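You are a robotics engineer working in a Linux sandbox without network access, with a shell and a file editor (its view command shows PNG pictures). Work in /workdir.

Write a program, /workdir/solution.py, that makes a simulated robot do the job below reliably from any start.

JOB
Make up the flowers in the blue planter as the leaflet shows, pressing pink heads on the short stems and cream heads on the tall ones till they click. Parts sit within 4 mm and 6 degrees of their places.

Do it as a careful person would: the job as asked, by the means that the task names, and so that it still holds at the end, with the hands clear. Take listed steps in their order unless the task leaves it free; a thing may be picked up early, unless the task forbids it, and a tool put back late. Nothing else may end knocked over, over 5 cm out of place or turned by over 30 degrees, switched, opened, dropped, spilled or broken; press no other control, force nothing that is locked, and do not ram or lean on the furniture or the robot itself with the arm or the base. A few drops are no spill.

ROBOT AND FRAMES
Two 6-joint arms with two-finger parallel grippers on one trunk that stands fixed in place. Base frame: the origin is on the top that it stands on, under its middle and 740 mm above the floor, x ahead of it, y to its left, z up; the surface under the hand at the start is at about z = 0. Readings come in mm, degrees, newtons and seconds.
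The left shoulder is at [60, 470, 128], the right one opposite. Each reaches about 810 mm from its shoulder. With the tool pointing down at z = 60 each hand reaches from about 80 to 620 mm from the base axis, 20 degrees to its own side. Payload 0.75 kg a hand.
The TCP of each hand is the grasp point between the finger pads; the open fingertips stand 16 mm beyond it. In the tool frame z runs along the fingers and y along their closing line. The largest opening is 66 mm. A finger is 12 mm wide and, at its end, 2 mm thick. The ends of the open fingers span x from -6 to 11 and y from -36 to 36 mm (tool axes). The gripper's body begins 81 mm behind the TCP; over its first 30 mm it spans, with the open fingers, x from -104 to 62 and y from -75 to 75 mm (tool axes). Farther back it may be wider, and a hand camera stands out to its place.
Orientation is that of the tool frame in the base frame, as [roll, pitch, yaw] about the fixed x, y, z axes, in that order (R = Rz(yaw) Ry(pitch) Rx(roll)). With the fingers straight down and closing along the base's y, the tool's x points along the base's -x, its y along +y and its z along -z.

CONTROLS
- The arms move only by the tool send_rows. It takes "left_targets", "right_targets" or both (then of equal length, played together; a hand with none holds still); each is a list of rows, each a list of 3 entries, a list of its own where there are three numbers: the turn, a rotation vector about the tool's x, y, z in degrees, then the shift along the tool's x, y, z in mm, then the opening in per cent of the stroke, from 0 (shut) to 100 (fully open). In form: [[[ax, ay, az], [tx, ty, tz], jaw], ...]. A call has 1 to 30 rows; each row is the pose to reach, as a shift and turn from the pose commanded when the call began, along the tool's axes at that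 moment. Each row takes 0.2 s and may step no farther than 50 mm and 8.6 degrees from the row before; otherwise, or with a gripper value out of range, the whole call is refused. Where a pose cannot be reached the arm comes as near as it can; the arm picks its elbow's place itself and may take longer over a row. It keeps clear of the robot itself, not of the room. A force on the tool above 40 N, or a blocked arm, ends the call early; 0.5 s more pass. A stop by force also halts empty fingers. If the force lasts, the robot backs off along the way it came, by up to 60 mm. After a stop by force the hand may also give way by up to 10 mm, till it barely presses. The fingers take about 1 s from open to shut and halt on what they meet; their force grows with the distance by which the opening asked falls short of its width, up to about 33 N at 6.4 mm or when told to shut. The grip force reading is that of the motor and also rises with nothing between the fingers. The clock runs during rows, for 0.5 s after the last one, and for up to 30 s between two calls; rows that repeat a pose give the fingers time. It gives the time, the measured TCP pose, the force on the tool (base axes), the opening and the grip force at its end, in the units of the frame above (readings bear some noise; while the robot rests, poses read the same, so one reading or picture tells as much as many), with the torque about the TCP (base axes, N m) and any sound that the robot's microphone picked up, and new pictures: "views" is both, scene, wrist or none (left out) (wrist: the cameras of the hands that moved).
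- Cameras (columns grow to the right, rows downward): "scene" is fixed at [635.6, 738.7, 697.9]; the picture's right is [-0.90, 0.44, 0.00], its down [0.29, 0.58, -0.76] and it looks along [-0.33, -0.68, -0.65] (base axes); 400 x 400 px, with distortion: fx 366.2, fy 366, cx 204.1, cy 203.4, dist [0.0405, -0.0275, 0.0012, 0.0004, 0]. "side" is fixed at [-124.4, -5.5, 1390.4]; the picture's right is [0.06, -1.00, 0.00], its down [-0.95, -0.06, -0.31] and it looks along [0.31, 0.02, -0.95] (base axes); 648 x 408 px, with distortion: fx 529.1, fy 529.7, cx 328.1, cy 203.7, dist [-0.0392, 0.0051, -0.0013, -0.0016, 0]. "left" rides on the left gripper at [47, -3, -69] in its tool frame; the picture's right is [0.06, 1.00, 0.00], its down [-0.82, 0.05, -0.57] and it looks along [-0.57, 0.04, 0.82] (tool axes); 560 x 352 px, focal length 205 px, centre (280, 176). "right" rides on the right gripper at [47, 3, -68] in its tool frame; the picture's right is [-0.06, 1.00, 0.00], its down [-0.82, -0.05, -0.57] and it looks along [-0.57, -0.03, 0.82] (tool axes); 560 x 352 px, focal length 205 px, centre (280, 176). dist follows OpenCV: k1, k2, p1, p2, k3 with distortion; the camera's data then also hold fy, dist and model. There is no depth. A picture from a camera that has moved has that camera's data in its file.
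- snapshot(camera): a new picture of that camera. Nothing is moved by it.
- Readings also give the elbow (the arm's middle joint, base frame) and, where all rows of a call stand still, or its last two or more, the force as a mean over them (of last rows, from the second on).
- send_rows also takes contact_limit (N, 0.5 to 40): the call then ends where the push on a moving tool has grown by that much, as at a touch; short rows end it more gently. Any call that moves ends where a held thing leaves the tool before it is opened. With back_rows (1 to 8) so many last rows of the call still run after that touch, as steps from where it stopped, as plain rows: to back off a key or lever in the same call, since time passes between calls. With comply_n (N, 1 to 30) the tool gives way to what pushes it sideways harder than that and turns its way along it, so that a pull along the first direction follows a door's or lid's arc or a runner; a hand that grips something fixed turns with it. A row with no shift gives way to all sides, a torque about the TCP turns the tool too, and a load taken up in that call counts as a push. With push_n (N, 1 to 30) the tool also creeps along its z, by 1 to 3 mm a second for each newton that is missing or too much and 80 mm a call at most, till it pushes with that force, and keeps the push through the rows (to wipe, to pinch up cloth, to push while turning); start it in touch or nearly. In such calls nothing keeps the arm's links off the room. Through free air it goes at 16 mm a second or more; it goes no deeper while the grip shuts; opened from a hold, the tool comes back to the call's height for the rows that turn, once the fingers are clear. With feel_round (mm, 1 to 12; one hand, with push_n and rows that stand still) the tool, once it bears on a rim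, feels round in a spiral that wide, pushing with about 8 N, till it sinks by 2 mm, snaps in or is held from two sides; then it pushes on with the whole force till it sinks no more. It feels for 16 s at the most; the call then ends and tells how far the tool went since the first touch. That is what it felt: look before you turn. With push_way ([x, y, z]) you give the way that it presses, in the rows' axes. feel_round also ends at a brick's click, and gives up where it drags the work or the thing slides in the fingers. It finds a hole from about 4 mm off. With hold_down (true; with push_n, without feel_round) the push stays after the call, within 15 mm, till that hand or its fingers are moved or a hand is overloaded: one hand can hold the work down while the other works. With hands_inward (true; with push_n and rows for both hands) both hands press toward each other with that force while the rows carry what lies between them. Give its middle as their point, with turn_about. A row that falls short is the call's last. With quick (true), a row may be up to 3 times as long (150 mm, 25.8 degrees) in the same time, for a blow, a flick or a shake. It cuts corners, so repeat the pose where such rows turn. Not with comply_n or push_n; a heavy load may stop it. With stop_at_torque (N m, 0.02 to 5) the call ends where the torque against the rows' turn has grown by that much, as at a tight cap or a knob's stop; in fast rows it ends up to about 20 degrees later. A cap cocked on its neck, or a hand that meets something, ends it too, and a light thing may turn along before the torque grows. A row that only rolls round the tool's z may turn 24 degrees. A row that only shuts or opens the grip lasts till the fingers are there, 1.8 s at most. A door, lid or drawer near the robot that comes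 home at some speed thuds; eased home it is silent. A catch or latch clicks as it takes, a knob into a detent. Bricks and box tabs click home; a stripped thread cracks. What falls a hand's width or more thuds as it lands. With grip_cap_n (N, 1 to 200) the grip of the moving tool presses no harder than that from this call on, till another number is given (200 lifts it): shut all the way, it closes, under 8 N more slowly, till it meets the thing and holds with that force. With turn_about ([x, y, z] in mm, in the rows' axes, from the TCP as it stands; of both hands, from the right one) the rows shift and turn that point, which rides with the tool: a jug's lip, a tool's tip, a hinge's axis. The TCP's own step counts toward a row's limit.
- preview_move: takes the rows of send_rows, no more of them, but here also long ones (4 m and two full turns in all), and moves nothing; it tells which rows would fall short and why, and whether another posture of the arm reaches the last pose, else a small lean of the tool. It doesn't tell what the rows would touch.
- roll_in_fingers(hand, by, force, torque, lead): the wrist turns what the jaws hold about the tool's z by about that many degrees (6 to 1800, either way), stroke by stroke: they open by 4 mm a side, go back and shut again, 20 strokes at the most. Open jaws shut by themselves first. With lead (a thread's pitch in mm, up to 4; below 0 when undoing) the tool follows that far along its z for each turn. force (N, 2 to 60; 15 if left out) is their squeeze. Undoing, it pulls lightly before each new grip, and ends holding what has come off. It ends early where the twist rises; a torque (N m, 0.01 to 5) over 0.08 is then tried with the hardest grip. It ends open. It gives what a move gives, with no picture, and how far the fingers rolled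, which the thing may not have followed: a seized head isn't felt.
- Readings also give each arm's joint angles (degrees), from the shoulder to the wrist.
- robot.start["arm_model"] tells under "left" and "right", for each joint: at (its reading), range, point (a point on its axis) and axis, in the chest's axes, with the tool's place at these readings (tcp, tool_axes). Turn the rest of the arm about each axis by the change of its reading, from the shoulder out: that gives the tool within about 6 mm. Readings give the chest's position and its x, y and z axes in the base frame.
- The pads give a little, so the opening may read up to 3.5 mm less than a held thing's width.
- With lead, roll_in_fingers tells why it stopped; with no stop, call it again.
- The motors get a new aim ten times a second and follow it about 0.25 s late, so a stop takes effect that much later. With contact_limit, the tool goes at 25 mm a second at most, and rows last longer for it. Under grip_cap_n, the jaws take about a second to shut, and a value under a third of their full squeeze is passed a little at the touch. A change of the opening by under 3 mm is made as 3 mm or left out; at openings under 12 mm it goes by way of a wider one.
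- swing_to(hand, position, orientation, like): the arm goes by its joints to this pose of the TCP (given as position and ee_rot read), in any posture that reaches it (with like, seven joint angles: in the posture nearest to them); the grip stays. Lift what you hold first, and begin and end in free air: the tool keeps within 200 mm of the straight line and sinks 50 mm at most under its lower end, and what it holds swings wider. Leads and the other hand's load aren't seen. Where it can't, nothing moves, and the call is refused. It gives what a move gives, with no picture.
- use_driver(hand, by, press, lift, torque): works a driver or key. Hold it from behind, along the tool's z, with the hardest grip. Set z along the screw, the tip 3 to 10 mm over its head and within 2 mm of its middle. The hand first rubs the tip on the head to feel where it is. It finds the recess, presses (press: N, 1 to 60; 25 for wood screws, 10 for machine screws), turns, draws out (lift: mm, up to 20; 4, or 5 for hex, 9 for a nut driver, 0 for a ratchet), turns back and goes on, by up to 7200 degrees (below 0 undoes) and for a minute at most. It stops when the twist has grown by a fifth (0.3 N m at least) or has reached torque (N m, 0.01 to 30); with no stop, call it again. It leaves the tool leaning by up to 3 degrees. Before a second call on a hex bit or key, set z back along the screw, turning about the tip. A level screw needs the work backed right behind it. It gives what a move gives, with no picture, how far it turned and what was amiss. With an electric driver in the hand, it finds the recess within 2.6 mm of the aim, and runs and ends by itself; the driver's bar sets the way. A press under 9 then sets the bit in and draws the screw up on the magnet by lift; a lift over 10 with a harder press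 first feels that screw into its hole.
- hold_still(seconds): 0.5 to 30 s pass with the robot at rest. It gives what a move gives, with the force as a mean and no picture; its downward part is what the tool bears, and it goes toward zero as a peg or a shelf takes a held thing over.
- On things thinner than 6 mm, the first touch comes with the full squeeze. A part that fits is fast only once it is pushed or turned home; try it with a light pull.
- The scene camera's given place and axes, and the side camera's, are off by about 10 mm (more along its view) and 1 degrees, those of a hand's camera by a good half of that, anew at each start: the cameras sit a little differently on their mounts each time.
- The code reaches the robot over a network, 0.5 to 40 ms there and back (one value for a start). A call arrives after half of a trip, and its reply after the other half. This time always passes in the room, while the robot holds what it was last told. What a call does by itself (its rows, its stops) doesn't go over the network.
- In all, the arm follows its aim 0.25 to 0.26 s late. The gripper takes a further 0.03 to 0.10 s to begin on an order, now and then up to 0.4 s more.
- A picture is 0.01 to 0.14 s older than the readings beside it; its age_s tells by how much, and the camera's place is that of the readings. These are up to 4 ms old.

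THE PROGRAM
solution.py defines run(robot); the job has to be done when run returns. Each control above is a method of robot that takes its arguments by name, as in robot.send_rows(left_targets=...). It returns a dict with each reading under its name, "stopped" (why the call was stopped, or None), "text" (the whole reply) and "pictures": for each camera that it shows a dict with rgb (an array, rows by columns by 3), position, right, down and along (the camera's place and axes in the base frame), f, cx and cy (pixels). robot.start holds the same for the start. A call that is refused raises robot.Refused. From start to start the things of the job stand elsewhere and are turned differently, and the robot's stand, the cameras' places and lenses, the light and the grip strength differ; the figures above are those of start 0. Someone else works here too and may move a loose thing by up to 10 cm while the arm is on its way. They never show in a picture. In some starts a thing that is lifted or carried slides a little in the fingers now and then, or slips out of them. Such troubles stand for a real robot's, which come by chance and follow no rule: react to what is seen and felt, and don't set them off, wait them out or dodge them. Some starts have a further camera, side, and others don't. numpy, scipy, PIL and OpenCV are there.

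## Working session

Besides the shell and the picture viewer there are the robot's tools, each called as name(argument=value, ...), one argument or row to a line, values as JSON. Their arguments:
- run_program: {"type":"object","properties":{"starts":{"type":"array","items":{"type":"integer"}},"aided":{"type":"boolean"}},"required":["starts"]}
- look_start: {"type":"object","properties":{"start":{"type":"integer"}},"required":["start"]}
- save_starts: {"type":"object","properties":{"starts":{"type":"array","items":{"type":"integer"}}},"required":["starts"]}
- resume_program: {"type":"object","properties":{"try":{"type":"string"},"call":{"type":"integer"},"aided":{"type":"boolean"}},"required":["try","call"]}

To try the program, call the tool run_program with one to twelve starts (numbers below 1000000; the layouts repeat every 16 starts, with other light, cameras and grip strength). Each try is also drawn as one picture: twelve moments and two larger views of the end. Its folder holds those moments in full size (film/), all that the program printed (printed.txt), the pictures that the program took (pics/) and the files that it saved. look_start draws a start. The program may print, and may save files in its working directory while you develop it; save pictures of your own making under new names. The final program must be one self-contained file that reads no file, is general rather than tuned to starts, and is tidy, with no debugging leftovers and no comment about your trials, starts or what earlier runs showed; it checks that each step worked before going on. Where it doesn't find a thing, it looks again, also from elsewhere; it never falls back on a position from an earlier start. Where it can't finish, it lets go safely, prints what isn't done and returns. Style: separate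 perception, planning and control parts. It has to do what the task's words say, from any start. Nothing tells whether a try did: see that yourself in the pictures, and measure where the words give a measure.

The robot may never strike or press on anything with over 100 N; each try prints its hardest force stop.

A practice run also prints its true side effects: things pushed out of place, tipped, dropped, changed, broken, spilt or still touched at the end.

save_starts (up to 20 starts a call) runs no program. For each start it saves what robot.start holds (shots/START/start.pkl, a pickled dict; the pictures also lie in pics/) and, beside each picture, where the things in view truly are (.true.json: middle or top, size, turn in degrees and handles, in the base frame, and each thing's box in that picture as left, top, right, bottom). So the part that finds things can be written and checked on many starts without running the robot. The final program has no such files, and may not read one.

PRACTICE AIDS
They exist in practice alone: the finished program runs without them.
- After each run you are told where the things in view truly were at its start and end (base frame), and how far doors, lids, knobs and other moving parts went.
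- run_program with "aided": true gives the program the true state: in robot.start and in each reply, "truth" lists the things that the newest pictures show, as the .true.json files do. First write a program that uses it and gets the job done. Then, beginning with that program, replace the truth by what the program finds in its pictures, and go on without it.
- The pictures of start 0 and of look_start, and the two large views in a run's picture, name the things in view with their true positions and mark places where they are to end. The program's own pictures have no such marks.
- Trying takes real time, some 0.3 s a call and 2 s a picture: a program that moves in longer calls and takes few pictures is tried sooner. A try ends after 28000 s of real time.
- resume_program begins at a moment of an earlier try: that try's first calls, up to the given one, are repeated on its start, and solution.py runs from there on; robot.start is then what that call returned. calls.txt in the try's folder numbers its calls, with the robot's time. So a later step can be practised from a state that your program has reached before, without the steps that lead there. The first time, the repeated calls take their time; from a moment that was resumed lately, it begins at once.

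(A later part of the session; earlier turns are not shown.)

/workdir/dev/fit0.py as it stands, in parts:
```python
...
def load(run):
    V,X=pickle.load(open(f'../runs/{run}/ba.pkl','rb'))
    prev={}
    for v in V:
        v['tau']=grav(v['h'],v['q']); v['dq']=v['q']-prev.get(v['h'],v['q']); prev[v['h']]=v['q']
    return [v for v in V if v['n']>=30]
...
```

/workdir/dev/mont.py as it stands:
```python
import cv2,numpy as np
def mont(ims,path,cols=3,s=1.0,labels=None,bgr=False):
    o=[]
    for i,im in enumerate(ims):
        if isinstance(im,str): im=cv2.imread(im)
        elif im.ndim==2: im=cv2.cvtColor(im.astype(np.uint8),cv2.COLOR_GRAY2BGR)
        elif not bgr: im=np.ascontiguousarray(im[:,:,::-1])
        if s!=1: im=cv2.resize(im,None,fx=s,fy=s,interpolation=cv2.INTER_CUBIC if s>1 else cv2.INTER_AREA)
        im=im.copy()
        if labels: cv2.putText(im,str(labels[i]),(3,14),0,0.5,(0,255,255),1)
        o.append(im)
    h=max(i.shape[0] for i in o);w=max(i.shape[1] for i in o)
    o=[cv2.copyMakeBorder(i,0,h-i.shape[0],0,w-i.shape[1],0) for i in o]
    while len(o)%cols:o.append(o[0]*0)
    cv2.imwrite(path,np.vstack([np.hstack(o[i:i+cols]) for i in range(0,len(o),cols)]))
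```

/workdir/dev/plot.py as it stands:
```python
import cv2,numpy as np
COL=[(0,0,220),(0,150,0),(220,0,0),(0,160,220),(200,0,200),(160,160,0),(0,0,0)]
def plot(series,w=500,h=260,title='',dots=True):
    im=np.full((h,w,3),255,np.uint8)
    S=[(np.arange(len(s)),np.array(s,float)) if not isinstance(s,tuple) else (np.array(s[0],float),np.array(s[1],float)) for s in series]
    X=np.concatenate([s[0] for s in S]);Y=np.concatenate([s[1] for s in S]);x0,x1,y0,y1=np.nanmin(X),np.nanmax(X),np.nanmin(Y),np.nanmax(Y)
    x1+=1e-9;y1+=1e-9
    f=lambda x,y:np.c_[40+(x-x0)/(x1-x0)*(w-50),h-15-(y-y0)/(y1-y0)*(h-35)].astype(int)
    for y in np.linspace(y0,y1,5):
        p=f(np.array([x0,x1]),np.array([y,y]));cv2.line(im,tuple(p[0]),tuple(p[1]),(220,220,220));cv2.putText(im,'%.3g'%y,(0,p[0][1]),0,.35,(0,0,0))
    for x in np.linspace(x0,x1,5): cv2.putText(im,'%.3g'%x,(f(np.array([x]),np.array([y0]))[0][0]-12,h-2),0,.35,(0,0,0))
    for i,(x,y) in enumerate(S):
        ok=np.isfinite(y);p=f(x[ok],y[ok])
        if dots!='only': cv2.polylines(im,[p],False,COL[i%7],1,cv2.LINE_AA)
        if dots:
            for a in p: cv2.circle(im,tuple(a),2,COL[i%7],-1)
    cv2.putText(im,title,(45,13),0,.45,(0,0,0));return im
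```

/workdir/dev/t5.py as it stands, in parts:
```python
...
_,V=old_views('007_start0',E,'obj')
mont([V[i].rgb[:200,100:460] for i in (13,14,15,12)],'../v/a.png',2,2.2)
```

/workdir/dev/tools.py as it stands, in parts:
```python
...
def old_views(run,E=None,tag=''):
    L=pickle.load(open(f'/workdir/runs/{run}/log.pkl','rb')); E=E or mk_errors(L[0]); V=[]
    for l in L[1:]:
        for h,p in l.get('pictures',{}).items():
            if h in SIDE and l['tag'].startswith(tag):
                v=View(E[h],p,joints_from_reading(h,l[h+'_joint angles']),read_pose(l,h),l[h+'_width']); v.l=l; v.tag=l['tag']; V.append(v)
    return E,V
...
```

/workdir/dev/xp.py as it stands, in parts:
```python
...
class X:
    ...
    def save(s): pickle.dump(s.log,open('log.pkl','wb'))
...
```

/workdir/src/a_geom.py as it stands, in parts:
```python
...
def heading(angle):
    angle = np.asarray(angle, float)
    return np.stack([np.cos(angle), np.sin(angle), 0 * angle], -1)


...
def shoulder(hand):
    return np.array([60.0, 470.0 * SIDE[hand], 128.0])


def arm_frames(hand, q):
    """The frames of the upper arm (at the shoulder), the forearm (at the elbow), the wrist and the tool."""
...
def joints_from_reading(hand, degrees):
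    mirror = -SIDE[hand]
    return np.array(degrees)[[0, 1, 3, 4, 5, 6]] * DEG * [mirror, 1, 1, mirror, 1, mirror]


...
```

run_program(
  starts=[0,1,2,3,4,5,6,7],
  aided=true,
)

```text
start 0: the program ran to its end; ended at 93 s after 46 calls; force stops 0; side effects: none; picture: runs/015_start0/film.png
truly, at the start (base frame, mm): blue stoneware planter middle [212.0, 35.0, 22.0], turned -92.0 degrees; drilled oak block middle [437.0, 46.0, 25.0], turned -91.0 degrees; leaf sprig middle [250.0, -300.0, 26.0], turned 5.0 degrees; leaf sprig middle [344.0, -43.0, 26.0], turned 87.0 degrees; leaf sprig middle [541.0, -31.0, 26.0], turned -13.0 degrees; leaf sprig middle [550.0, -167.0, 26.0], turned -177.0 degrees; short flower stem middle [393.0, -172.0, 73.0], turned -86.0 degrees; short flower stem middle [398.0, -237.0, 73.0], turned -86.0 degrees; short flower stem middle [403.0, -303.0, 73.0], turned -86.0 degrees; tall flower stem middle [448.0, -137.0, 97.0], turned -86.0 degrees; tall flower stem middle [453.0, -203.0, 97.0], turned -86.0 degrees; tall flower stem middle [458.0, -268.0, 97.0], turned -86.0 degrees; tall flower stem middle [463.0, -333.0, 97.0], turned -86.0 degrees; pink flower head middle [171.0, 300.0, 20.0], turned 136.0 degrees; pink flower head middle [366.0, 465.0, 30.0], turned 89.0 degrees; pink flower head middle [433.0, 474.0, 30.0], turned 81.0 degrees
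truly, at the end (base frame, mm): blue stoneware planter middle [212.0, 35.0, 22.0], turned -92.0 degrees; drilled oak block middle [437.0, 46.0, 25.0], turned -91.0 degrees; leaf sprig middle [250.0, -300.0, 26.0], turned 5.0 degrees; leaf sprig middle [344.0, -43.0, 26.0], turned 87.0 degrees; leaf sprig middle [541.0, -31.0, 26.0], turned -13.0 degrees; leaf sprig middle [550.0, -167.0, 26.0], turned -177.0 degrees; short flower stem middle [393.0, -172.0, 73.0], turned -86.0 degrees; short flower stem middle [398.0, -237.0, 73.0], turned -86.0 degrees; short flower stem middle [403.0, -303.0, 73.0], turned -86.0 degrees; tall flower stem middle [448.0, -137.0, 97.0], turned -86.0 degrees; tall flower stem middle [453.0, -203.0, 97.0], turned -86.0 degrees; tall flower stem middle [458.0, -268.0, 97.0], turned -86.0 degrees; tall flower stem middle [463.0, -333.0, 97.0], turned -86.0 degrees; pink flower head middle [171.0, 300.0, 20.0], turned 136.0 degrees; pink flower head middle [366.0, 465.0, 30.0], turned 89.0 degrees; pink flower head middle [433.0, 474.0, 30.0], turned 81.0 degrees

start 1: the program ran to its end; ended at 91 s after 46 calls; force stops 0; side effects: none; picture: runs/015_start1/film.png
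truly, at the start (base frame, mm): blue stoneware planter middle [227.0, 124.0, 22.0], turned -101.0 degrees; drilled oak block middle [474.0, 70.0, 25.0], turned -112.0 degrees; leaf sprig middle [394.0, -316.0, 39.0], turned 54.0 degrees; leaf sprig middle [116.0, -206.0, 26.0], turned -99.0 degrees; leaf sprig middle [324.0, -160.0, 26.0], turned 100.0 degrees; leaf sprig middle [733.0, -204.0, 16.0], turned -90.0 degrees; short flower stem middle [458.0, -134.0, 73.0], turned -89.0 degrees; short flower stem middle [459.0, -200.0, 73.0], turned -89.0 degrees; short flower stem middle [460.0, -266.0, 73.0], turned -89.0 degrees; tall flower stem middle [515.0, -102.0, 97.0], turned -89.0 degrees; tall flower stem middle [516.0, -168.0, 97.0], turned -89.0 degrees; tall flower stem middle [517.0, -234.0, 97.0], turned -89.0 degrees; tall flower stem middle [518.0, -299.0, 97.0], turned -89.0 degrees; pink flower head middle [336.0, 120.0, 20.0], turned -105.0 degrees; pink flower head middle [237.0, 562.0, 20.0], turned 61.0 degrees; pink flower head middle [319.0, 411.0, 30.0], turned 21.0 degrees
truly, at the end (base frame, mm): blue stoneware planter middle [227.0, 124.0, 22.0], turned -101.0 degrees; drilled oak block middle [474.0, 70.0, 25.0], turned -112.0 degrees; leaf sprig middle [394.0, -316.0, 39.0], turned 54.0 degrees; leaf sprig middle [116.0, -206.0, 26.0], turned -99.0 degrees; leaf sprig middle [324.0, -160.0, 26.0], turned 100.0 degrees; leaf sprig middle [733.0, -204.0, 16.0], turned -90.0 degrees; short flower stem middle [458.0, -134.0, 73.0], turned -89.0 degrees; short flower stem middle [459.0, -200.0, 73.0], turned -89.0 degrees; short flower stem middle [460.0, -266.0, 73.0], turned -89.0 degrees; tall flower stem middle [515.0, -102.0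, 97.0], turned -89.0 degrees; tall flower stem middle [516.0, -168.0, 97.0], turned -89.0 degrees; tall flower stem middle [517.0, -234.0, 97.0], turned -89.0 degrees; tall flower stem middle [518.0, -299.0, 97.0], turned -89.0 degrees; pink flower head middle [336.0, 120.0, 20.0], turned -105.0 degrees; pink flower head middle [237.0, 562.0, 20.0], turned 61.0 degrees; pink flower head middle [319.0, 411.0, 30.0], turned 21.0 degrees

start 2: the program ran to its end; ended at 92 s after 46 calls; force stops 0; side effects: none; picture: runs/015_start2/film.png
truly, at the start (base frame, mm): blue stoneware planter middle [167.0, 45.0, 22.0], turned -87.0 degrees; drilled oak block middle [353.0, 16.0, 25.0], turned -100.0 degrees; leaf sprig middle [214.0, -149.0, 26.0], turned -129.0 degrees; leaf sprig middle [480.0, -115.0, 26.0], turned 37.0 degrees; leaf sprig middle [471.0, -235.0, 26.0], turned -176.0 degrees; leaf sprig middle [98.0, -268.0, 26.0], turned 133.0 degrees; short flower stem middle [355.0, -204.0, 73.0], turned -90.0 degrees; short flower stem middle [355.0, -270.0, 73.0], turned -90.0 degrees; short flower stem middle [355.0, -336.0, 73.0], turned -90.0 degrees; tall flower stem middle [413.0, -174.0, 97.0], turned -90.0 degrees; tall flower stem middle [413.0, -240.0, 97.0], turned -90.0 degrees; tall flower stem middle [413.0, -306.0, 97.0], turned -90.0 degrees; tall flower stem middle [413.0, -371.0, 97.0], turned -90.0 degrees; pink flower head middle [427.0, 197.0, 30.0], turned -161.0 degrees; pink flower head middle [174.0, 237.0, 20.0], turned 160.0 degrees; pink flower head middle [544.0, 297.0, 20.0], turned -82.0 degrees
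truly, at the end (base frame, mm): blue stoneware planter middle [167.0, 45.0, 22.0], turned -87.0 degrees; drilled oak block middle [353.0, 16.0, 25.0], turned -100.0 degrees; leaf sprig middle [214.0, -149.0, 26.0], turned -129.0 degrees; leaf sprig middle [480.0, -115.0, 26.0], turned 37.0 degrees; leaf sprig middle [471.0, -235.0, 26.0], turned -176.0 degrees; leaf sprig middle [98.0, -268.0, 26.0], turned 133.0 degrees; short flower stem middle [355.0, -204.0, 73.0], turned -90.0 degrees; short flower stem middle [355.0, -270.0, 73.0], turned -90.0 degrees; short flower stem middle [355.0, -336.0, 73.0], turned -90.0 degrees; tall flower stem middle [413.0, -174.0, 97.0], turned -90.0 degrees; tall flower stem middle [413.0, -240.0, 97.0], turned -90.0 degrees; tall flower stem middle [413.0, -306.0, 97.0], turned -90.0 degrees; tall flower stem middle [413.0, -371.0, 97.0], turned -90.0 degrees; pink flower head middle [427.0, 197.0, 30.0], turned -161.0 degrees; pink flower head middle [174.0, 237.0, 20.0], turned 160.0 degrees; pink flower head middle [544.0, 297.0, 20.0], turned -82.0 degrees

start 3: the program ran to its end; ended at 91 s after 46 calls; force stops 0; side effects: none; picture: runs/015_start3/film.png
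truly, at the start (base frame, mm): blue stoneware planter middle [231.0, 8.0, 22.0], turned -109.0 degrees; drilled oak block middle [466.0, 39.0, 25.0], turned 94.0 degrees; leaf sprig middle [280.0, -4.0, 34.0], turned 12.0 degrees; leaf sprig middle [164.0, -257.0, 26.0], turned -6.0 degrees; leaf sprig middle [573.0, -271.0, 26.0], turned 136.0 degrees; leaf sprig middle [317.0, -316.0, 33.0], turned -27.0 degrees; short flower stem middle [405.0, -204.0, 73.0], turned -90.0 degrees; short flower stem middle [405.0, -270.0, 73.0], turned -90.0 degrees; short flower stem middle [405.0, -336.0, 73.0], turned -90.0 degrees; tall flower stem middle [463.0, -174.0, 97.0], turned -90.0 degrees; tall flower stem middle [463.0, -240.0, 97.0], turned -90.0 degrees; tall flower stem middle [463.0, -306.0, 97.0], turned -90.0 degrees; tall flower stem middle [463.0, -371.0, 97.0], turned -90.0 degrees; pink flower head middle [438.0, 340.0, 30.0], turned -115.0 degrees; pink flower head middle [188.0, 243.0, 20.0], turned 20.0 degrees; pink flower head middle [614.0, 286.0, 20.0], turned -155.0 degrees
truly, at the end (base frame, mm): blue stoneware planter middle [231.0, 8.0, 22.0], turned -109.0 degrees; drilled oak block middle [466.0, 39.0, 25.0], turned 94.0 degrees; leaf sprig middle [280.0, -4.0, 34.0], turned 12.0 degrees; leaf sprig middle [164.0, -257.0, 26.0], turned -6.0 degrees; leaf sprig middle [573.0, -271.0, 26.0], turned 136.0 degrees; leaf sprig middle [317.0, -316.0, 33.0], turned -27.0 degrees; short flower stem middle [405.0, -204.0, 73.0], turned -90.0 degrees; short flower stem middle [405.0, -270.0, 73.0], turned -90.0 degrees; short flower stem middle [405.0, -336.0, 73.0], turned -90.0 degrees; tall flower stem middle [463.0, -174.0, 97.0], turned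 -90.0 degrees; tall flower stem middle [463.0, -240.0, 97.0], turned -90.0 degrees; tall flower stem middle [463.0, -306.0, 97.0], turned -90.0 degrees; tall flower stem middle [463.0, -371.0, 97.0], turned -90.0 degrees; pink flower head middle [438.0, 340.0, 30.0], turned -115.0 degrees; pink flower head middle [188.0, 243.0, 20.0], turned 20.0 degrees; pink flower head middle [614.0, 286.0, 20.0], turned -155.0 degrees

start 4: the program ran to its end; ended at 91 s after 46 calls; force stops 0; side effects: none; picture: runs/015_start4/film.png
truly, at the start (base frame, mm): blue stoneware planter middle [285.0, 270.0, 22.0], turned -90.0 degrees; drilled oak block middle [505.0, 256.0, 25.0], turned -99.0 degrees; leaf sprig middle [385.0, 179.0, 26.0], turned 56.0 degrees; leaf sprig middle [558.0, -7.0, 26.0], turned -91.0 degrees; leaf sprig middle [567.0, -105.0, 26.0], turned -25.0 degrees; leaf sprig middle [169.0, -145.0, 26.0], turned -164.0 degrees; short flower stem middle [405.0, 46.0, 73.0], turned -90.0 degrees; short flower stem middle [405.0, -20.0, 73.0], turned -90.0 degrees; short flower stem middle [405.0, -86.0, 73.0], turned -90.0 degrees; tall flower stem middle [463.0, 77.0, 97.0], turned -90.0 degrees; tall flower stem middle [463.0, 11.0, 97.0], turned -90.0 degrees; tall flower stem middle [463.0, -55.0, 97.0], turned -90.0 degrees; tall flower stem middle [463.0, -121.0, 97.0], turned -90.0 degrees; pink flower head middle [474.0, 531.0, 30.0], turned -10.0 degrees; pink flower head middle [405.0, 512.0, 30.0], turned -59.0 degrees; pink flower head middle [539.0, 604.0, 20.0], turned 24.0 degrees
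truly, at the end (base frame, mm): blue stoneware planter middle [285.0, 270.0, 22.0], turned -90.0 degrees; drilled oak block middle [505.0, 256.0, 25.0], turned -99.0 degrees; leaf sprig middle [385.0, 179.0, 26.0], turned 56.0 degrees; leaf sprig middle [558.0, -7.0, 26.0], turned -91.0 degrees; leaf sprig middle [567.0, -105.0, 26.0], turned -25.0 degrees; leaf sprig middle [169.0, -145.0, 26.0], turned -164.0 degrees; short flower stem middle [405.0, 46.0, 73.0], turned -90.0 degrees; short flower stem middle [405.0, -20.0, 73.0], turned -90.0 degrees; short flower stem middle [405.0, -86.0, 73.0], turned -90.0 degrees; tall flower stem middle [463.0, 77.0, 97.0], turned -90.0 degrees; tall flower stem middle [463.0, 11.0, 97.0], turned -90.0 degrees; tall flower stem middle [463.0, -55.0, 97.0], turned -90.0 degrees; tall flower stem middle [463.0, -121.0, 97.0], turned -90.0 degrees; pink flower head middle [474.0, 531.0, 30.0], turned -10.0 degrees; pink flower head middle [405.0, 512.0, 30.0], turned -59.0 degrees; pink flower head middle [539.0, 604.0, 20.0], turned 24.0 degrees

start 5: the program ran to its end; ended at 91 s after 46 calls; force stops 0; side effects: none; picture: runs/015_start5/film.png
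truly, at the start (base frame, mm): blue stoneware planter middle [185.0, 256.0, 22.0], turned 7.0 degrees; drilled oak block middle [462.0, 142.0, 25.0], turned 117.0 degrees; leaf sprig middle [275.0, 102.0, 26.0], turned 119.0 degrees; leaf sprig middle [598.0, -138.0, 26.0], turned -63.0 degrees; leaf sprig middle [168.0, -146.0, 26.0], turned 46.0 degrees; leaf sprig middle [320.0, -168.0, 55.0], turned -63.0 degrees; short flower stem middle [405.0, -54.0, 73.0], turned -90.0 degrees; short flower stem middle [405.0, -120.0, 73.0], turned -90.0 degrees; short flower stem middle [405.0, -186.0, 73.0], turned -90.0 degrees; tall flower stem middle [463.0, -23.0, 97.0], turned -90.0 degrees; tall flower stem middle [463.0, -89.0, 97.0], turned -90.0 degrees; tall flower stem middle [463.0, -155.0, 97.0], turned -90.0 degrees; tall flower stem middle [463.0, -221.0, 97.0], turned -90.0 degrees; pink flower head middle [195.0, 391.0, 20.0], turned 174.0 degrees; pink flower head middle [450.0, 416.0, 30.0], turned -82.0 degrees; pink flower head middle [398.0, 619.0, 20.0], turned 7.0 degrees
truly, at the end (base frame, mm): blue stoneware planter middle [185.0, 256.0, 22.0], turned 7.0 degrees; drilled oak block middle [462.0, 142.0, 25.0], turned 117.0 degrees; leaf sprig middle [275.0, 102.0, 26.0], turned 119.0 degrees; leaf sprig middle [598.0, -138.0, 26.0], turned -63.0 degrees; leaf sprig middle [168.0, -146.0, 26.0], turned 46.0 degrees; leaf sprig middle [320.0, -168.0, 55.0], turned -63.0 degrees; short flower stem middle [405.0, -54.0, 73.0], turned -90.0 degrees; short flower stem middle [405.0, -120.0, 73.0], turned -90.0 degrees; short flower stem middle [405.0, -186.0, 73.0], turned -90.0 degrees; tall flower stem middle [463.0, -23.0, 97.0], turned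 -90.0 degrees; tall flower stem middle [463.0, -89.0, 97.0], turned -90.0 degrees; tall flower stem middle [463.0, -155.0, 97.0], turned -90.0 degrees; tall flower stem middle [463.0, -221.0, 97.0], turned -90.0 degrees; pink flower head middle [195.0, 391.0, 20.0], turned 174.0 degrees; pink flower head middle [450.0, 416.0, 30.0], turned -82.0 degrees; pink flower head middle [398.0, 619.0, 20.0], turned 7.0 degrees

start 6: the program ran to its end; ended at 91 s after 46 calls; force stops 0; side effects: none; picture: runs/015_start6/film.png
truly, at the start (base frame, mm): blue stoneware planter middle [190.0, 47.0, 22.0], turned 83.0 degrees; drilled oak block middle [312.0, 97.0, 25.0], turned 99.0 degrees; leaf sprig middle [460.0, 79.0, 15.0], turned 83.0 degrees; leaf sprig middle [267.0, -294.0, 15.0], turned 63.0 degrees; leaf sprig middle [463.0, -121.0, 26.0], turned -176.0 degrees; leaf sprig middle [592.0, -241.0, 26.0], turned 20.0 degrees; short flower stem middle [355.0, -104.0, 73.0], turned -90.0 degrees; short flower stem middle [355.0, -170.0, 73.0], turned -90.0 degrees; short flower stem middle [355.0, -236.0, 73.0], turned -90.0 degrees; tall flower stem middle [413.0, -73.0, 97.0], turned -90.0 degrees; tall flower stem middle [413.0, -139.0, 97.0], turned -90.0 degrees; tall flower stem middle [413.0, -205.0, 97.0], turned -90.0 degrees; tall flower stem middle [413.0, -271.0, 97.0], turned -90.0 degrees; pink flower head middle [559.0, 439.0, 20.0], turned -136.0 degrees; pink flower head middle [167.0, 258.0, 20.0], turned -161.0 degrees; pink flower head middle [342.0, 429.0, 30.0], turned 82.0 degrees
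truly, at the end (base frame, mm): blue stoneware planter middle [190.0, 47.0, 22.0], turned 83.0 degrees; drilled oak block middle [312.0, 97.0, 25.0], turned 99.0 degrees; leaf sprig middle [460.0, 79.0, 15.0], turned 83.0 degrees; leaf sprig middle [267.0, -294.0, 15.0], turned 63.0 degrees; leaf sprig middle [463.0, -121.0, 26.0], turned -176.0 degrees; leaf sprig middle [592.0, -241.0, 26.0], turned 20.0 degrees; short flower stem middle [355.0, -104.0, 73.0], turned -90.0 degrees; short flower stem middle [355.0, -170.0, 73.0], turned -90.0 degrees; short flower stem middle [355.0, -236.0, 73.0], turned -90.0 degrees; tall flower stem middle [413.0, -73.0, 97.0], turned -90.0 degrees; tall flower stem middle [413.0, -139.0, 97.0], turned -90.0 degrees; tall flower stem middle [413.0, -205.0, 97.0], turned -90.0 degrees; tall flower stem middle [413.0, -271.0, 97.0], turned -90.0 degrees; pink flower head middle [559.0, 439.0, 20.0], turned -136.0 degrees; pink flower head middle [167.0, 258.0, 20.0], turned -161.0 degrees; pink flower head middle [342.0, 429.0, 30.0], turned 82.0 degrees

start 7: the program ran to its end; ended at 91 s after 46 calls; force stops 0; side effects: none; picture: runs/015_start7/film.png
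truly, at the start (base frame, mm): blue stoneware planter middle [331.0, 88.0, 22.0], turned -84.0 degrees; drilled oak block middle [479.0, 60.0, 25.0], turned -97.0 degrees; leaf sprig middle [149.0, -64.0, 26.0], turned -142.0 degrees; leaf sprig middle [518.0, -167.0, 26.0], turned 19.0 degrees; leaf sprig middle [202.0, -318.0, 26.0], turned -136.0 degrees; leaf sprig middle [260.0, -143.0, 26.0], turned -34.0 degrees; short flower stem middle [405.0, -154.0, 73.0], turned -90.0 degrees; short flower stem middle [405.0, -220.0, 73.0], turned -90.0 degrees; short flower stem middle [405.0, -286.0, 73.0], turned -90.0 degrees; tall flower stem middle [463.0, -124.0, 97.0], turned -90.0 degrees; tall flower stem middle [463.0, -190.0, 97.0], turned -90.0 degrees; tall flower stem middle [463.0, -256.0, 97.0], turned -90.0 degrees; tall flower stem middle [463.0, -321.0, 97.0], turned -90.0 degrees; pink flower head middle [240.0, 361.0, 20.0], turned 81.0 degrees; pink flower head middle [324.0, 351.0, 30.0], turned -162.0 degrees; pink flower head middle [364.0, 519.0, 20.0], turned 164.0 degrees
truly, at the end (base frame, mm): blue stoneware planter middle [331.0, 88.0, 22.0], turned -84.0 degrees; drilled oak block middle [479.0, 60.0, 25.0], turned -97.0 degrees; leaf sprig middle [149.0, -64.0, 26.0], turned -142.0 degrees; leaf sprig middle [518.0, -167.0, 26.0], turned 19.0 degrees; leaf sprig middle [202.0, -318.0, 26.0], turned -136.0 degrees; leaf sprig middle [260.0, -143.0, 26.0], turned -34.0 degrees; short flower stem middle [405.0, -154.0, 73.0], turned -90.0 degrees; short flower stem middle [405.0, -220.0, 73.0], turned -90.0 degrees; short flower stem middle [405.0, -286.0, 73.0], turned -90.0 degrees; tall flower stem middle [463.0, -124.0, 97.0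], turned -90.0 degrees; tall flower stem middle [463.0, -190.0, 97.0], turned -90.0 degrees; tall flower stem middle [463.0, -256.0, 97.0], turned -90.0 degrees; tall flower stem middle [463.0, -321.0, 97.0], turned -90.0 degrees; pink flower head middle [240.0, 361.0, 20.0], turned 81.0 degrees; pink flower head middle [324.0, 351.0, 30.0], turned -162.0 degrees; pink flower head middle [364.0, 519.0, 20.0], turned 164.0 degrees
```

```bash
cd /workdir; cat runs/015_start*/out.txt | grep '!' | cut -c1-200 | head
```

```text
(no output)
```

run_program(
  starts=[8,9,10,11,12,13,14,15],
  aided=true,
)

```text
start 8: the program ran to its end; ended at 91 s after 46 calls; force stops 0; side effects: none; picture: runs/016_start8/film.png
truly, at the start (base frame, mm): blue stoneware planter middle [125.0, 56.0, 22.0], turned 84.0 degrees; drilled oak block middle [385.0, 20.0, 25.0], turned -90.0 degrees; leaf sprig middle [508.0, -329.0, 26.0], turned -179.0 degrees; leaf sprig middle [273.0, 3.0, 26.0], turned -143.0 degrees; leaf sprig middle [101.0, -265.0, 26.0], turned -24.0 degrees; leaf sprig middle [472.0, -139.0, 26.0], turned 175.0 degrees; short flower stem middle [355.0, -204.0, 73.0], turned -90.0 degrees; short flower stem middle [355.0, -270.0, 73.0], turned -90.0 degrees; short flower stem middle [355.0, -336.0, 73.0], turned -90.0 degrees; tall flower stem middle [413.0, -174.0, 97.0], turned -90.0 degrees; tall flower stem middle [413.0, -240.0, 97.0], turned -90.0 degrees; tall flower stem middle [413.0, -306.0, 97.0], turned -90.0 degrees; tall flower stem middle [413.0, -371.0, 97.0], turned -90.0 degrees; pink flower head middle [283.0, 109.0, 20.0], turned -7.0 degrees; pink flower head middle [217.0, 373.0, 20.0], turned 19.0 degrees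; pink flower head middle [345.0, 277.0, 30.0], turned -33.0 degrees
truly, at the end (base frame, mm): blue stoneware planter middle [125.0, 56.0, 22.0], turned 84.0 degrees; drilled oak block middle [385.0, 20.0, 25.0], turned -90.0 degrees; leaf sprig middle [508.0, -329.0, 26.0], turned -179.0 degrees; leaf sprig middle [273.0, 3.0, 26.0], turned -143.0 degrees; leaf sprig middle [101.0, -265.0, 26.0], turned -24.0 degrees; leaf sprig middle [472.0, -139.0, 26.0], turned 175.0 degrees; short flower stem middle [355.0, -204.0, 73.0], turned -90.0 degrees; short flower stem middle [355.0, -270.0, 73.0], turned -90.0 degrees; short flower stem middle [355.0, -336.0, 73.0], turned -90.0 degrees; tall flower stem middle [413.0, -174.0, 97.0], turned -90.0 degrees; tall flower stem middle [413.0, -240.0, 97.0], turned -90.0 degrees; tall flower stem middle [413.0, -306.0, 97.0], turned -90.0 degrees; tall flower stem middle [413.0, -371.0, 97.0], turned -90.0 degrees; pink flower head middle [283.0, 109.0, 20.0], turned -7.0 degrees; pink flower head middle [217.0, 373.0, 20.0], turned 19.0 degrees; pink flower head middle [345.0, 277.0, 30.0], turned -33.0 degrees

start 9: the program ran to its end; ended at 92 s after 46 calls; force stops 0; side effects: none; picture: runs/016_start9/film.png
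truly, at the start (base frame, mm): blue stoneware planter middle [334.0, 116.0, 22.0], turned -91.0 degrees; drilled oak block middle [435.0, 120.0, 25.0], turned -90.0 degrees; leaf sprig middle [142.0, -148.0, 26.0], turned 35.0 degrees; leaf sprig middle [600.0, -238.0, 26.0], turned -21.0 degrees; leaf sprig middle [514.0, -14.0, 25.0], turned -143.0 degrees; leaf sprig middle [221.0, -256.0, 26.0], turned 104.0 degrees; short flower stem middle [405.0, -104.0, 73.0], turned -90.0 degrees; short flower stem middle [405.0, -170.0, 73.0], turned -90.0 degrees; short flower stem middle [405.0, -236.0, 73.0], turned -90.0 degrees; tall flower stem middle [463.0, -73.0, 97.0], turned -90.0 degrees; tall flower stem middle [463.0, -139.0, 97.0], turned -90.0 degrees; tall flower stem middle [463.0, -205.0, 97.0], turned -90.0 degrees; tall flower stem middle [463.0, -271.0, 97.0], turned -90.0 degrees; pink flower head middle [244.0, 194.0, 20.0], turned 75.0 degrees; pink flower head middle [393.0, 388.0, 30.0], turned 76.0 degrees; pink flower head middle [422.0, 486.0, 30.0], turned -3.0 degrees
truly, at the end (base frame, mm): blue stoneware planter middle [334.0, 116.0, 22.0], turned -91.0 degrees; drilled oak block middle [435.0, 120.0, 25.0], turned -90.0 degrees; leaf sprig middle [142.0, -148.0, 26.0], turned 35.0 degrees; leaf sprig middle [600.0, -238.0, 26.0], turned -21.0 degrees; leaf sprig middle [514.0, -14.0, 25.0], turned -143.0 degrees; leaf sprig middle [221.0, -256.0, 26.0], turned 104.0 degrees; short flower stem middle [405.0, -104.0, 73.0], turned -90.0 degrees; short flower stem middle [405.0, -170.0, 73.0], turned -90.0 degrees; short flower stem middle [405.0, -236.0, 73.0], turned -90.0 degrees; tall flower stem middle [463.0, -73.0, 97.0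], turned -90.0 degrees; tall flower stem middle [463.0, -139.0, 97.0], turned -90.0 degrees; tall flower stem middle [463.0, -205.0, 97.0], turned -90.0 degrees; tall flower stem middle [463.0, -271.0, 97.0], turned -90.0 degrees; pink flower head middle [244.0, 194.0, 20.0], turned 75.0 degrees; pink flower head middle [393.0, 388.0, 30.0], turned 76.0 degrees; pink flower head middle [422.0, 486.0, 30.0], turned -3.0 degrees

start 10: the program ran to its end; ended at 91 s after 46 calls; force stops 0; side effects: none; picture: runs/016_start10/film.png
truly, at the start (base frame, mm): blue stoneware planter middle [143.0, 5.0, 22.0], turned 79.0 degrees; drilled oak block middle [382.0, 10.0, 25.0], turned 139.0 degrees; leaf sprig middle [514.0, -350.0, 26.0], turned -7.0 degrees; leaf sprig middle [478.0, -239.0, 25.0], turned 178.0 degrees; leaf sprig middle [173.0, -264.0, 26.0], turned 153.0 degrees; leaf sprig middle [288.0, -379.0, 55.0], turned -18.0 degrees; short flower stem middle [355.0, -204.0, 73.0], turned -90.0 degrees; short flower stem middle [355.0, -270.0, 73.0], turned -90.0 degrees; short flower stem middle [355.0, -336.0, 73.0], turned -90.0 degrees; tall flower stem middle [413.0, -174.0, 97.0], turned -90.0 degrees; tall flower stem middle [413.0, -240.0, 97.0], turned -90.0 degrees; tall flower stem middle [413.0, -306.0, 97.0], turned -90.0 degrees; tall flower stem middle [413.0, -371.0, 97.0], turned -90.0 degrees; pink flower head middle [94.0, 194.0, 20.0], turned -26.0 degrees; pink flower head middle [86.0, 294.0, 20.0], turned 144.0 degrees; pink flower head middle [516.0, 395.0, 20.0], turned 65.0 degrees
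truly, at the end (base frame, mm): blue stoneware planter middle [143.0, 5.0, 22.0], turned 79.0 degrees; drilled oak block middle [382.0, 10.0, 25.0], turned 139.0 degrees; leaf sprig middle [514.0, -350.0, 26.0], turned -7.0 degrees; leaf sprig middle [478.0, -239.0, 25.0], turned 178.0 degrees; leaf sprig middle [173.0, -264.0, 26.0], turned 153.0 degrees; leaf sprig middle [288.0, -379.0, 55.0], turned -18.0 degrees; short flower stem middle [355.0, -204.0, 73.0], turned -90.0 degrees; short flower stem middle [355.0, -270.0, 73.0], turned -90.0 degrees; short flower stem middle [355.0, -336.0, 73.0], turned -90.0 degrees; tall flower stem middle [413.0, -174.0, 97.0], turned -90.0 degrees; tall flower stem middle [413.0, -240.0, 97.0], turned -90.0 degrees; tall flower stem middle [413.0, -306.0, 97.0], turned -90.0 degrees; tall flower stem middle [413.0, -371.0, 97.0], turned -90.0 degrees; pink flower head middle [94.0, 194.0, 20.0], turned -26.0 degrees; pink flower head middle [86.0, 294.0, 20.0], turned 144.0 degrees; pink flower head middle [516.0, 395.0, 20.0], turned 65.0 degrees

start 11: the program ran to its end; ended at 92 s after 46 calls; force stops 0; side effects: none; picture: runs/016_start11/film.png
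truly, at the start (base frame, mm): blue stoneware planter middle [165.0, 59.0, 22.0], turned 84.0 degrees; drilled oak block middle [423.0, -33.0, 25.0], turned -89.0 degrees; leaf sprig middle [288.0, -106.0, 26.0], turned 155.0 degrees; leaf sprig middle [530.0, 2.0, 26.0], turned 154.0 degrees; leaf sprig middle [165.0, -336.0, 26.0], turned 11.0 degrees; leaf sprig middle [525.0, -311.0, 26.0], turned -172.0 degrees; short flower stem middle [405.0, -254.0, 73.0], turned -90.0 degrees; short flower stem middle [405.0, -320.0, 73.0], turned -90.0 degrees; short flower stem middle [405.0, -386.0, 73.0], turned -90.0 degrees; tall flower stem middle [463.0, -223.0, 97.0], turned -90.0 degrees; tall flower stem middle [463.0, -289.0, 97.0], turned -90.0 degrees; tall flower stem middle [463.0, -355.0, 97.0], turned -90.0 degrees; tall flower stem middle [463.0, -421.0, 97.0], turned -90.0 degrees; pink flower head middle [531.0, 231.0, 20.0], turned -113.0 degrees; pink flower head middle [534.0, 134.0, 20.0], turned 67.0 degrees; pink flower head middle [234.0, 394.0, 20.0], turned -92.0 degrees
truly, at the end (base frame, mm): blue stoneware planter middle [165.0, 59.0, 22.0], turned 84.0 degrees; drilled oak block middle [423.0, -33.0, 25.0], turned -89.0 degrees; leaf sprig middle [288.0, -106.0, 26.0], turned 155.0 degrees; leaf sprig middle [530.0, 2.0, 26.0], turned 154.0 degrees; leaf sprig middle [165.0, -336.0, 26.0], turned 11.0 degrees; leaf sprig middle [525.0, -311.0, 26.0], turned -172.0 degrees; short flower stem middle [405.0, -254.0, 73.0], turned -90.0 degrees; short flower stem middle [405.0, -320.0, 73.0], turned -90.0 degrees; short flower stem middle [405.0, -386.0, 73.0], turned -90.0 degrees; tall flower stem middle [463.0, -223.0, 97.0], turned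 -90.0 degrees; tall flower stem middle [463.0, -289.0, 97.0], turned -90.0 degrees; tall flower stem middle [463.0, -355.0, 97.0], turned -90.0 degrees; tall flower stem middle [463.0, -421.0, 97.0], turned -90.0 degrees; pink flower head middle [531.0, 231.0, 20.0], turned -113.0 degrees; pink flower head middle [534.0, 134.0, 20.0], turned 67.0 degrees; pink flower head middle [234.0, 394.0, 20.0], turned -92.0 degrees

start 12: the program ran to its end; ended at 91 s after 46 calls; force stops 1, the hardest at 56 N; side effects: none; picture: runs/016_start12/film.png
truly, at the start (base frame, mm): blue stoneware planter middle [185.0, -30.0, 22.0], turned -90.0 degrees; drilled oak block middle [335.0, -30.0, 25.0], turned -90.0 degrees; leaf sprig middle [418.0, 125.0, 30.0], turned -91.0 degrees; leaf sprig middle [512.0, -324.0, 26.0], turned -16.0 degrees; leaf sprig middle [223.0, -25.0, 48.0], turned 53.0 degrees; leaf sprig middle [-2.0, -194.0, 26.0], turned 101.0 degrees; short flower stem middle [308.0, -243.0, 73.0], turned -95.0 degrees; short flower stem middle [303.0, -309.0, 73.0], turned -95.0 degrees; short flower stem middle [297.0, -375.0, 73.0], turned -95.0 degrees; tall flower stem middle [368.0, -218.0, 97.0], turned -95.0 degrees; tall flower stem middle [363.0, -284.0, 97.0], turned -95.0 degrees; tall flower stem middle [357.0, -349.0, 97.0], turned -95.0 degrees; tall flower stem middle [352.0, -414.0, 97.0], turned -95.0 degrees; pink flower head middle [92.0, 24.0, 20.0], turned 161.0 degrees; pink flower head middle [418.0, -40.0, 20.0], turned 0.0 degrees; pink flower head middle [69.0, 192.0, 20.0], turned 18.0 degrees
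truly, at the end (base frame, mm): blue stoneware planter middle [185.0, -30.0, 22.0], turned -90.0 degrees; drilled oak block middle [335.0, -30.0, 25.0], turned -90.0 degrees; leaf sprig middle [418.0, 125.0, 30.0], turned -91.0 degrees; leaf sprig middle [512.0, -324.0, 26.0], turned -16.0 degrees; leaf sprig middle [223.0, -25.0, 48.0], turned 53.0 degrees; leaf sprig middle [-2.0, -194.0, 26.0], turned 101.0 degrees; short flower stem middle [308.0, -243.0, 73.0], turned -95.0 degrees; short flower stem middle [303.0, -309.0, 73.0], turned -95.0 degrees; short flower stem middle [297.0, -375.0, 73.0], turned -95.0 degrees; tall flower stem middle [368.0, -218.0, 97.0], turned -95.0 degrees; tall flower stem middle [363.0, -284.0, 97.0], turned -95.0 degrees; tall flower stem middle [357.0, -349.0, 97.0], turned -95.0 degrees; tall flower stem middle [352.0, -414.0, 97.0], turned -95.0 degrees; pink flower head middle [92.0, 24.0, 20.0], turned 161.0 degrees; pink flower head middle [418.0, -40.0, 20.0], turned 0.0 degrees; pink flower head middle [69.0, 192.0, 20.0], turned 18.0 degrees

start 13: the program ran to its end; ended at 91 s after 46 calls; force stops 0; side effects: none; picture: runs/016_start13/film.png
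truly, at the start (base frame, mm): blue stoneware planter middle [151.0, 160.0, 22.0], turned 171.0 degrees; drilled oak block middle [402.0, 86.0, 25.0], turned -96.0 degrees; leaf sprig middle [89.0, -117.0, 26.0], turned 17.0 degrees; leaf sprig middle [590.0, -293.0, 26.0], turned -56.0 degrees; leaf sprig middle [356.0, -100.0, 34.0], turned 117.0 degrees; leaf sprig middle [216.0, -83.0, 26.0], turned -157.0 degrees; short flower stem middle [405.0, -154.0, 73.0], turned -90.0 degrees; short flower stem middle [405.0, -220.0, 73.0], turned -90.0 degrees; short flower stem middle [405.0, -286.0, 73.0], turned -90.0 degrees; tall flower stem middle [463.0, -124.0, 97.0], turned -90.0 degrees; tall flower stem middle [463.0, -190.0, 97.0], turned -90.0 degrees; tall flower stem middle [463.0, -256.0, 97.0], turned -90.0 degrees; tall flower stem middle [463.0, -321.0, 97.0], turned -90.0 degrees; pink flower head middle [294.0, 389.0, 30.0], turned -126.0 degrees; pink flower head middle [305.0, 453.0, 30.0], turned -98.0 degrees; pink flower head middle [369.0, 330.0, 30.0], turned -111.0 degrees
truly, at the end (base frame, mm): blue stoneware planter middle [151.0, 160.0, 22.0], turned 171.0 degrees; drilled oak block middle [402.0, 86.0, 25.0], turned -96.0 degrees; leaf sprig middle [89.0, -117.0, 26.0], turned 17.0 degrees; leaf sprig middle [590.0, -293.0, 26.0], turned -56.0 degrees; leaf sprig middle [356.0, -100.0, 34.0], turned 117.0 degrees; leaf sprig middle [216.0, -83.0, 26.0], turned -157.0 degrees; short flower stem middle [405.0, -154.0, 73.0], turned -90.0 degrees; short flower stem middle [405.0, -220.0, 73.0], turned -90.0 degrees; short flower stem middle [405.0, -286.0, 73.0], turned -90.0 degrees; tall flower stem middle [463.0, -124.0, 97.0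], turned -90.0 degrees; tall flower stem middle [463.0, -190.0, 97.0], turned -90.0 degrees; tall flower stem middle [463.0, -256.0, 97.0], turned -90.0 degrees; tall flower stem middle [463.0, -321.0, 97.0], turned -90.0 degrees; pink flower head middle [294.0, 389.0, 30.0], turned -126.0 degrees; pink flower head middle [305.0, 453.0, 30.0], turned -98.0 degrees; pink flower head middle [369.0, 330.0, 30.0], turned -111.0 degrees

start 14: the program ran to its end; ended at 93 s after 46 calls; force stops 0; side effects: none; picture: runs/016_start14/film.png
truly, at the start (base frame, mm): blue stoneware planter middle [235.0, 120.0, 22.0], turned -90.0 degrees; drilled oak block middle [429.0, 100.0, 25.0], turned -83.0 degrees; leaf sprig middle [537.0, -188.0, 26.0], turned 166.0 degrees; leaf sprig middle [124.0, -215.0, 26.0], turned -152.0 degrees; leaf sprig middle [286.0, -257.0, 41.0], turned -60.0 degrees; leaf sprig middle [108.0, -16.0, 26.0], turned -12.0 degrees; short flower stem middle [352.0, -129.0, 73.0], turned -90.0 degrees; short flower stem middle [352.0, -195.0, 73.0], turned -90.0 degrees; short flower stem middle [352.0, -261.0, 73.0], turned -90.0 degrees; tall flower stem middle [409.0, -98.0, 97.0], turned -90.0 degrees; tall flower stem middle [409.0, -164.0, 97.0], turned -90.0 degrees; tall flower stem middle [410.0, -230.0, 97.0], turned -90.0 degrees; tall flower stem middle [410.0, -295.0, 97.0], turned -90.0 degrees; pink flower head middle [401.0, 515.0, 20.0], turned 11.0 degrees; pink flower head middle [513.0, 404.0, 20.0], turned -142.0 degrees; pink flower head middle [331.0, 204.0, 20.0], turned -165.0 degrees
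truly, at the end (base frame, mm): blue stoneware planter middle [235.0, 120.0, 22.0], turned -90.0 degrees; drilled oak block middle [429.0, 100.0, 25.0], turned -83.0 degrees; leaf sprig middle [537.0, -188.0, 26.0], turned 166.0 degrees; leaf sprig middle [124.0, -215.0, 26.0], turned -152.0 degrees; leaf sprig middle [286.0, -257.0, 41.0], turned -60.0 degrees; leaf sprig middle [108.0, -16.0, 26.0], turned -12.0 degrees; short flower stem middle [352.0, -129.0, 73.0], turned -90.0 degrees; short flower stem middle [352.0, -195.0, 73.0], turned -90.0 degrees; short flower stem middle [352.0, -261.0, 73.0], turned -90.0 degrees; tall flower stem middle [409.0, -98.0, 97.0], turned -90.0 degrees; tall flower stem middle [409.0, -164.0, 97.0], turned -90.0 degrees; tall flower stem middle [410.0, -230.0, 97.0], turned -90.0 degrees; tall flower stem middle [410.0, -295.0, 97.0], turned -90.0 degrees; pink flower head middle [401.0, 515.0, 20.0], turned 11.0 degrees; pink flower head middle [513.0, 404.0, 20.0], turned -142.0 degrees; pink flower head middle [331.0, 204.0, 20.0], turned -165.0 degrees

start 15: the program ran to its end; ended at 92 s after 46 calls; force stops 0; side effects: none; picture: runs/016_start15/film.png
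truly, at the start (base frame, mm): blue stoneware planter middle [195.0, -115.0, 22.0], turned 105.0 degrees; drilled oak block middle [353.0, 70.0, 25.0], turned 87.0 degrees; leaf sprig middle [303.0, -259.0, 25.0], turned 6.0 degrees; leaf sprig middle [537.0, -94.0, 26.0], turned -131.0 degrees; leaf sprig middle [602.0, -305.0, 26.0], turned 11.0 degrees; leaf sprig middle [529.0, -172.0, 25.0], turned 180.0 degrees; short flower stem middle [405.0, -154.0, 73.0], turned -90.0 degrees; short flower stem middle [405.0, -220.0, 73.0], turned -90.0 degrees; short flower stem middle [405.0, -286.0, 73.0], turned -90.0 degrees; tall flower stem middle [463.0, -124.0, 97.0], turned -90.0 degrees; tall flower stem middle [463.0, -190.0, 97.0], turned -90.0 degrees; tall flower stem middle [463.0, -256.0, 97.0], turned -90.0 degrees; tall flower stem middle [463.0, -321.0, 97.0], turned -90.0 degrees; pink flower head middle [223.0, 161.0, 20.0], turned 7.0 degrees; pink flower head middle [453.0, 58.0, 20.0], turned 85.0 degrees; pink flower head middle [190.0, 519.0, 20.0], turned -35.0 degrees
truly, at the end (base frame, mm): blue stoneware planter middle [195.0, -115.0, 22.0], turned 105.0 degrees; drilled oak block middle [353.0, 70.0, 25.0], turned 87.0 degrees; leaf sprig middle [303.0, -259.0, 25.0], turned 6.0 degrees; leaf sprig middle [537.0, -94.0, 26.0], turned -131.0 degrees; leaf sprig middle [602.0, -305.0, 26.0], turned 11.0 degrees; leaf sprig middle [529.0, -172.0, 25.0], turned 180.0 degrees; short flower stem middle [405.0, -154.0, 73.0], turned -90.0 degrees; short flower stem middle [405.0, -220.0, 73.0], turned -90.0 degrees; short flower stem middle [405.0, -286.0, 73.0], turned -90.0 degrees; tall flower stem middle [463.0, -124.0, 97.0], turned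 -90.0 degrees; tall flower stem middle [463.0, -190.0, 97.0], turned -90.0 degrees; tall flower stem middle [463.0, -256.0, 97.0], turned -90.0 degrees; tall flower stem middle [463.0, -321.0, 97.0], turned -90.0 degrees; pink flower head middle [223.0, 161.0, 20.0], turned 7.0 degrees; pink flower head middle [453.0, 58.0, 20.0], turned 85.0 degrees; pink flower head middle [190.0, 519.0, 20.0], turned -35.0 degrees
```

```bash
cd /workdir/dev && cat ../runs/016_start*/out.txt | grep '!' | cut -c1-200 | head -5; cat >> tools.py <<'E'
def survey_run(s): return f'01{5 if s<8 else 6}_start{s}'
def all_truth(L):
    T={}
    for l in L:
        t=l.get('truth') or []
        for a in (t['things'] if isinstance(t,dict) else t): T[(a['name'],tuple(a['centre']))]=a
    return list(T.values())
def true_axis(a): return np.sin(a['tilt']*DEG)*heading((a['yaw']-90)*DEG)+np.cos(a['tilt']*DEG)*UP
E
cat > t7.py <<'E'
from tools import *
from plot import plot
rows=[]
for s in range(16):
    L=pickle.load(open(f'../runs/{survey_run(s)}/log.pkl','rb'))
    for l in L:
        if l['tag'] in('fric','survey','ext'):
            for h in SIDE:
                q=joints_from_reading(h,l[h+'_joint angles']);a=l['aim'][h];d=a-l['from'][h]
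                up,fo,wr,T=arm_frames(h,q); r=lambda p:(p-shoulder(h))@heading(q[0])
                rows.append(np.r_[s,h=='left',l['tag']=='fric',(a-q)/DEG,d/DEG,r(fo[:3,3]),r(wr[:3,3]),r(T[:3,3])])
A=np.array(rows);np.save('../v/fric.npy',A)
ims=[]
for j in range(6):
    x=(A[:,16]*.6+A[:,17]*.4) if j<2 else (A[:,16]*.6+A[:,17]*.4-A[:,15])
    S=[(x[m],A[m,3+j]) for m in [(A[:,9+j]*sg>.5)&(A[:,2]==f) for f in (0,1) for sg in (1,-1)]]
    ims.append(plot(S,600,380,f'J{j+1} lead: red +,green -,blue slow+,orange slow-','only'))
mont(ims,'../v/a.png',3,bgr=True)
for s in range(16):
    print(s,[[round(np.median(A[(A[:,0]==s)&(A[:,1]==h)&(A[:,2]==1)&(A[:,9+j]*sg>.5),3+j]),2) for j in (1,2) for sg in (1,-1)] for h in (0,1)].__repr__().replace('np.float64',''))
E
python3 t7.py
```

```text
   ! 40 ext {'stopped': 'stopped in row 6 (left hand): the force on the tool passed its limit at 56 N (the readings are from after the stop); the commanded pose is now the measured one', 'stops so far
   ! 41 fric {'stops so far': '1, the hardest at 56 N'}
   ! 42 fric {'stops so far': '1, the hardest at 56 N'}
   ! 43 fric {'left hand out of reach, approached as far as the arm can': 'row 2 (row 2: the arm is stretched; short by 18.0 mm and 2.0 degrees)', 'right hand out of reach, approached as far as the ar
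   ! 44 fric {'stops so far': '1, the hardest at 56 N'}
0 [[(-0.5), (-2.15), (0.3), (-0.7)], [(-0.15), (-2.15), (-0.0), (-0.7)]]
1 [[(-0.3), (-2.2), (0.3), (-0.4)], [(-0.25), (-2.35), (0.1), (-0.35)]]
2 [[(-0.15), (-2.35), (0.05), (-0.3)], [(-0.4), (-2.3), (0.15), (-0.35)]]
3 [[(-0.6), (-2.15), (0.6), (-0.15)], [(-0.05), (-2.3), (0.4), (-0.0)]]
4 [[(-0.1), (-2.0), (-0.2), (-0.55)], [(-0.4), (-2.25), (0.2), (-0.7)]]
5 [[(-0.1), (-2.2), (0.15), (-0.35)], [(0.15), (-2.0), (-0.35), (-0.95)]]
6 [[(-0.3), (-2.1), (0.4), (-0.6)], [(-0.05), (-2.35), (-0.0), (-0.7)]]
7 [[(-0.35), (-2.0), (0.25), (-0.7)], [(-0.25), (-2.2), (-0.1), (-0.15)]]
8 [[(-0.15), (-2.25), (0.05), (-0.7)], [(-0.35), (-2.3), (-0.05), (-0.35)]]
9 [[(-0.3), (-2.0), (0.35), (-0.8)], [(-0.25), (-2.25), (0.05), (-0.5)]]
10 [[(-0.1), (-2.05), (0.15), (-1.2)], [(-0.45), (-2.15), (0.6), (-0.55)]]
11 [[(-0.4), (-1.9), (0.0), (-0.65)], [(-0.2), (-1.9), (0.3), (-0.55)]]
12 [[(0.05), (-2.2), (-0.1), (-0.15)], [(-0.1), (-1.75), (0.15), (-0.85)]]
13 [[(-0.5), (-2.3), (0.55), (-0.3)], [(-0.2), (-1.9), (-0.2), (-0.95)]]
14 [[(-0.15), (-2.15), (-0.05), (-0.6)], [(-0.4), (-1.9), (0.1), (-0.7)]]
15 [[(-0.4), (-2.25), (0.0), (-0.65)], [(-0.25), (-2.2), (0.05), (-0.65)]]
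```

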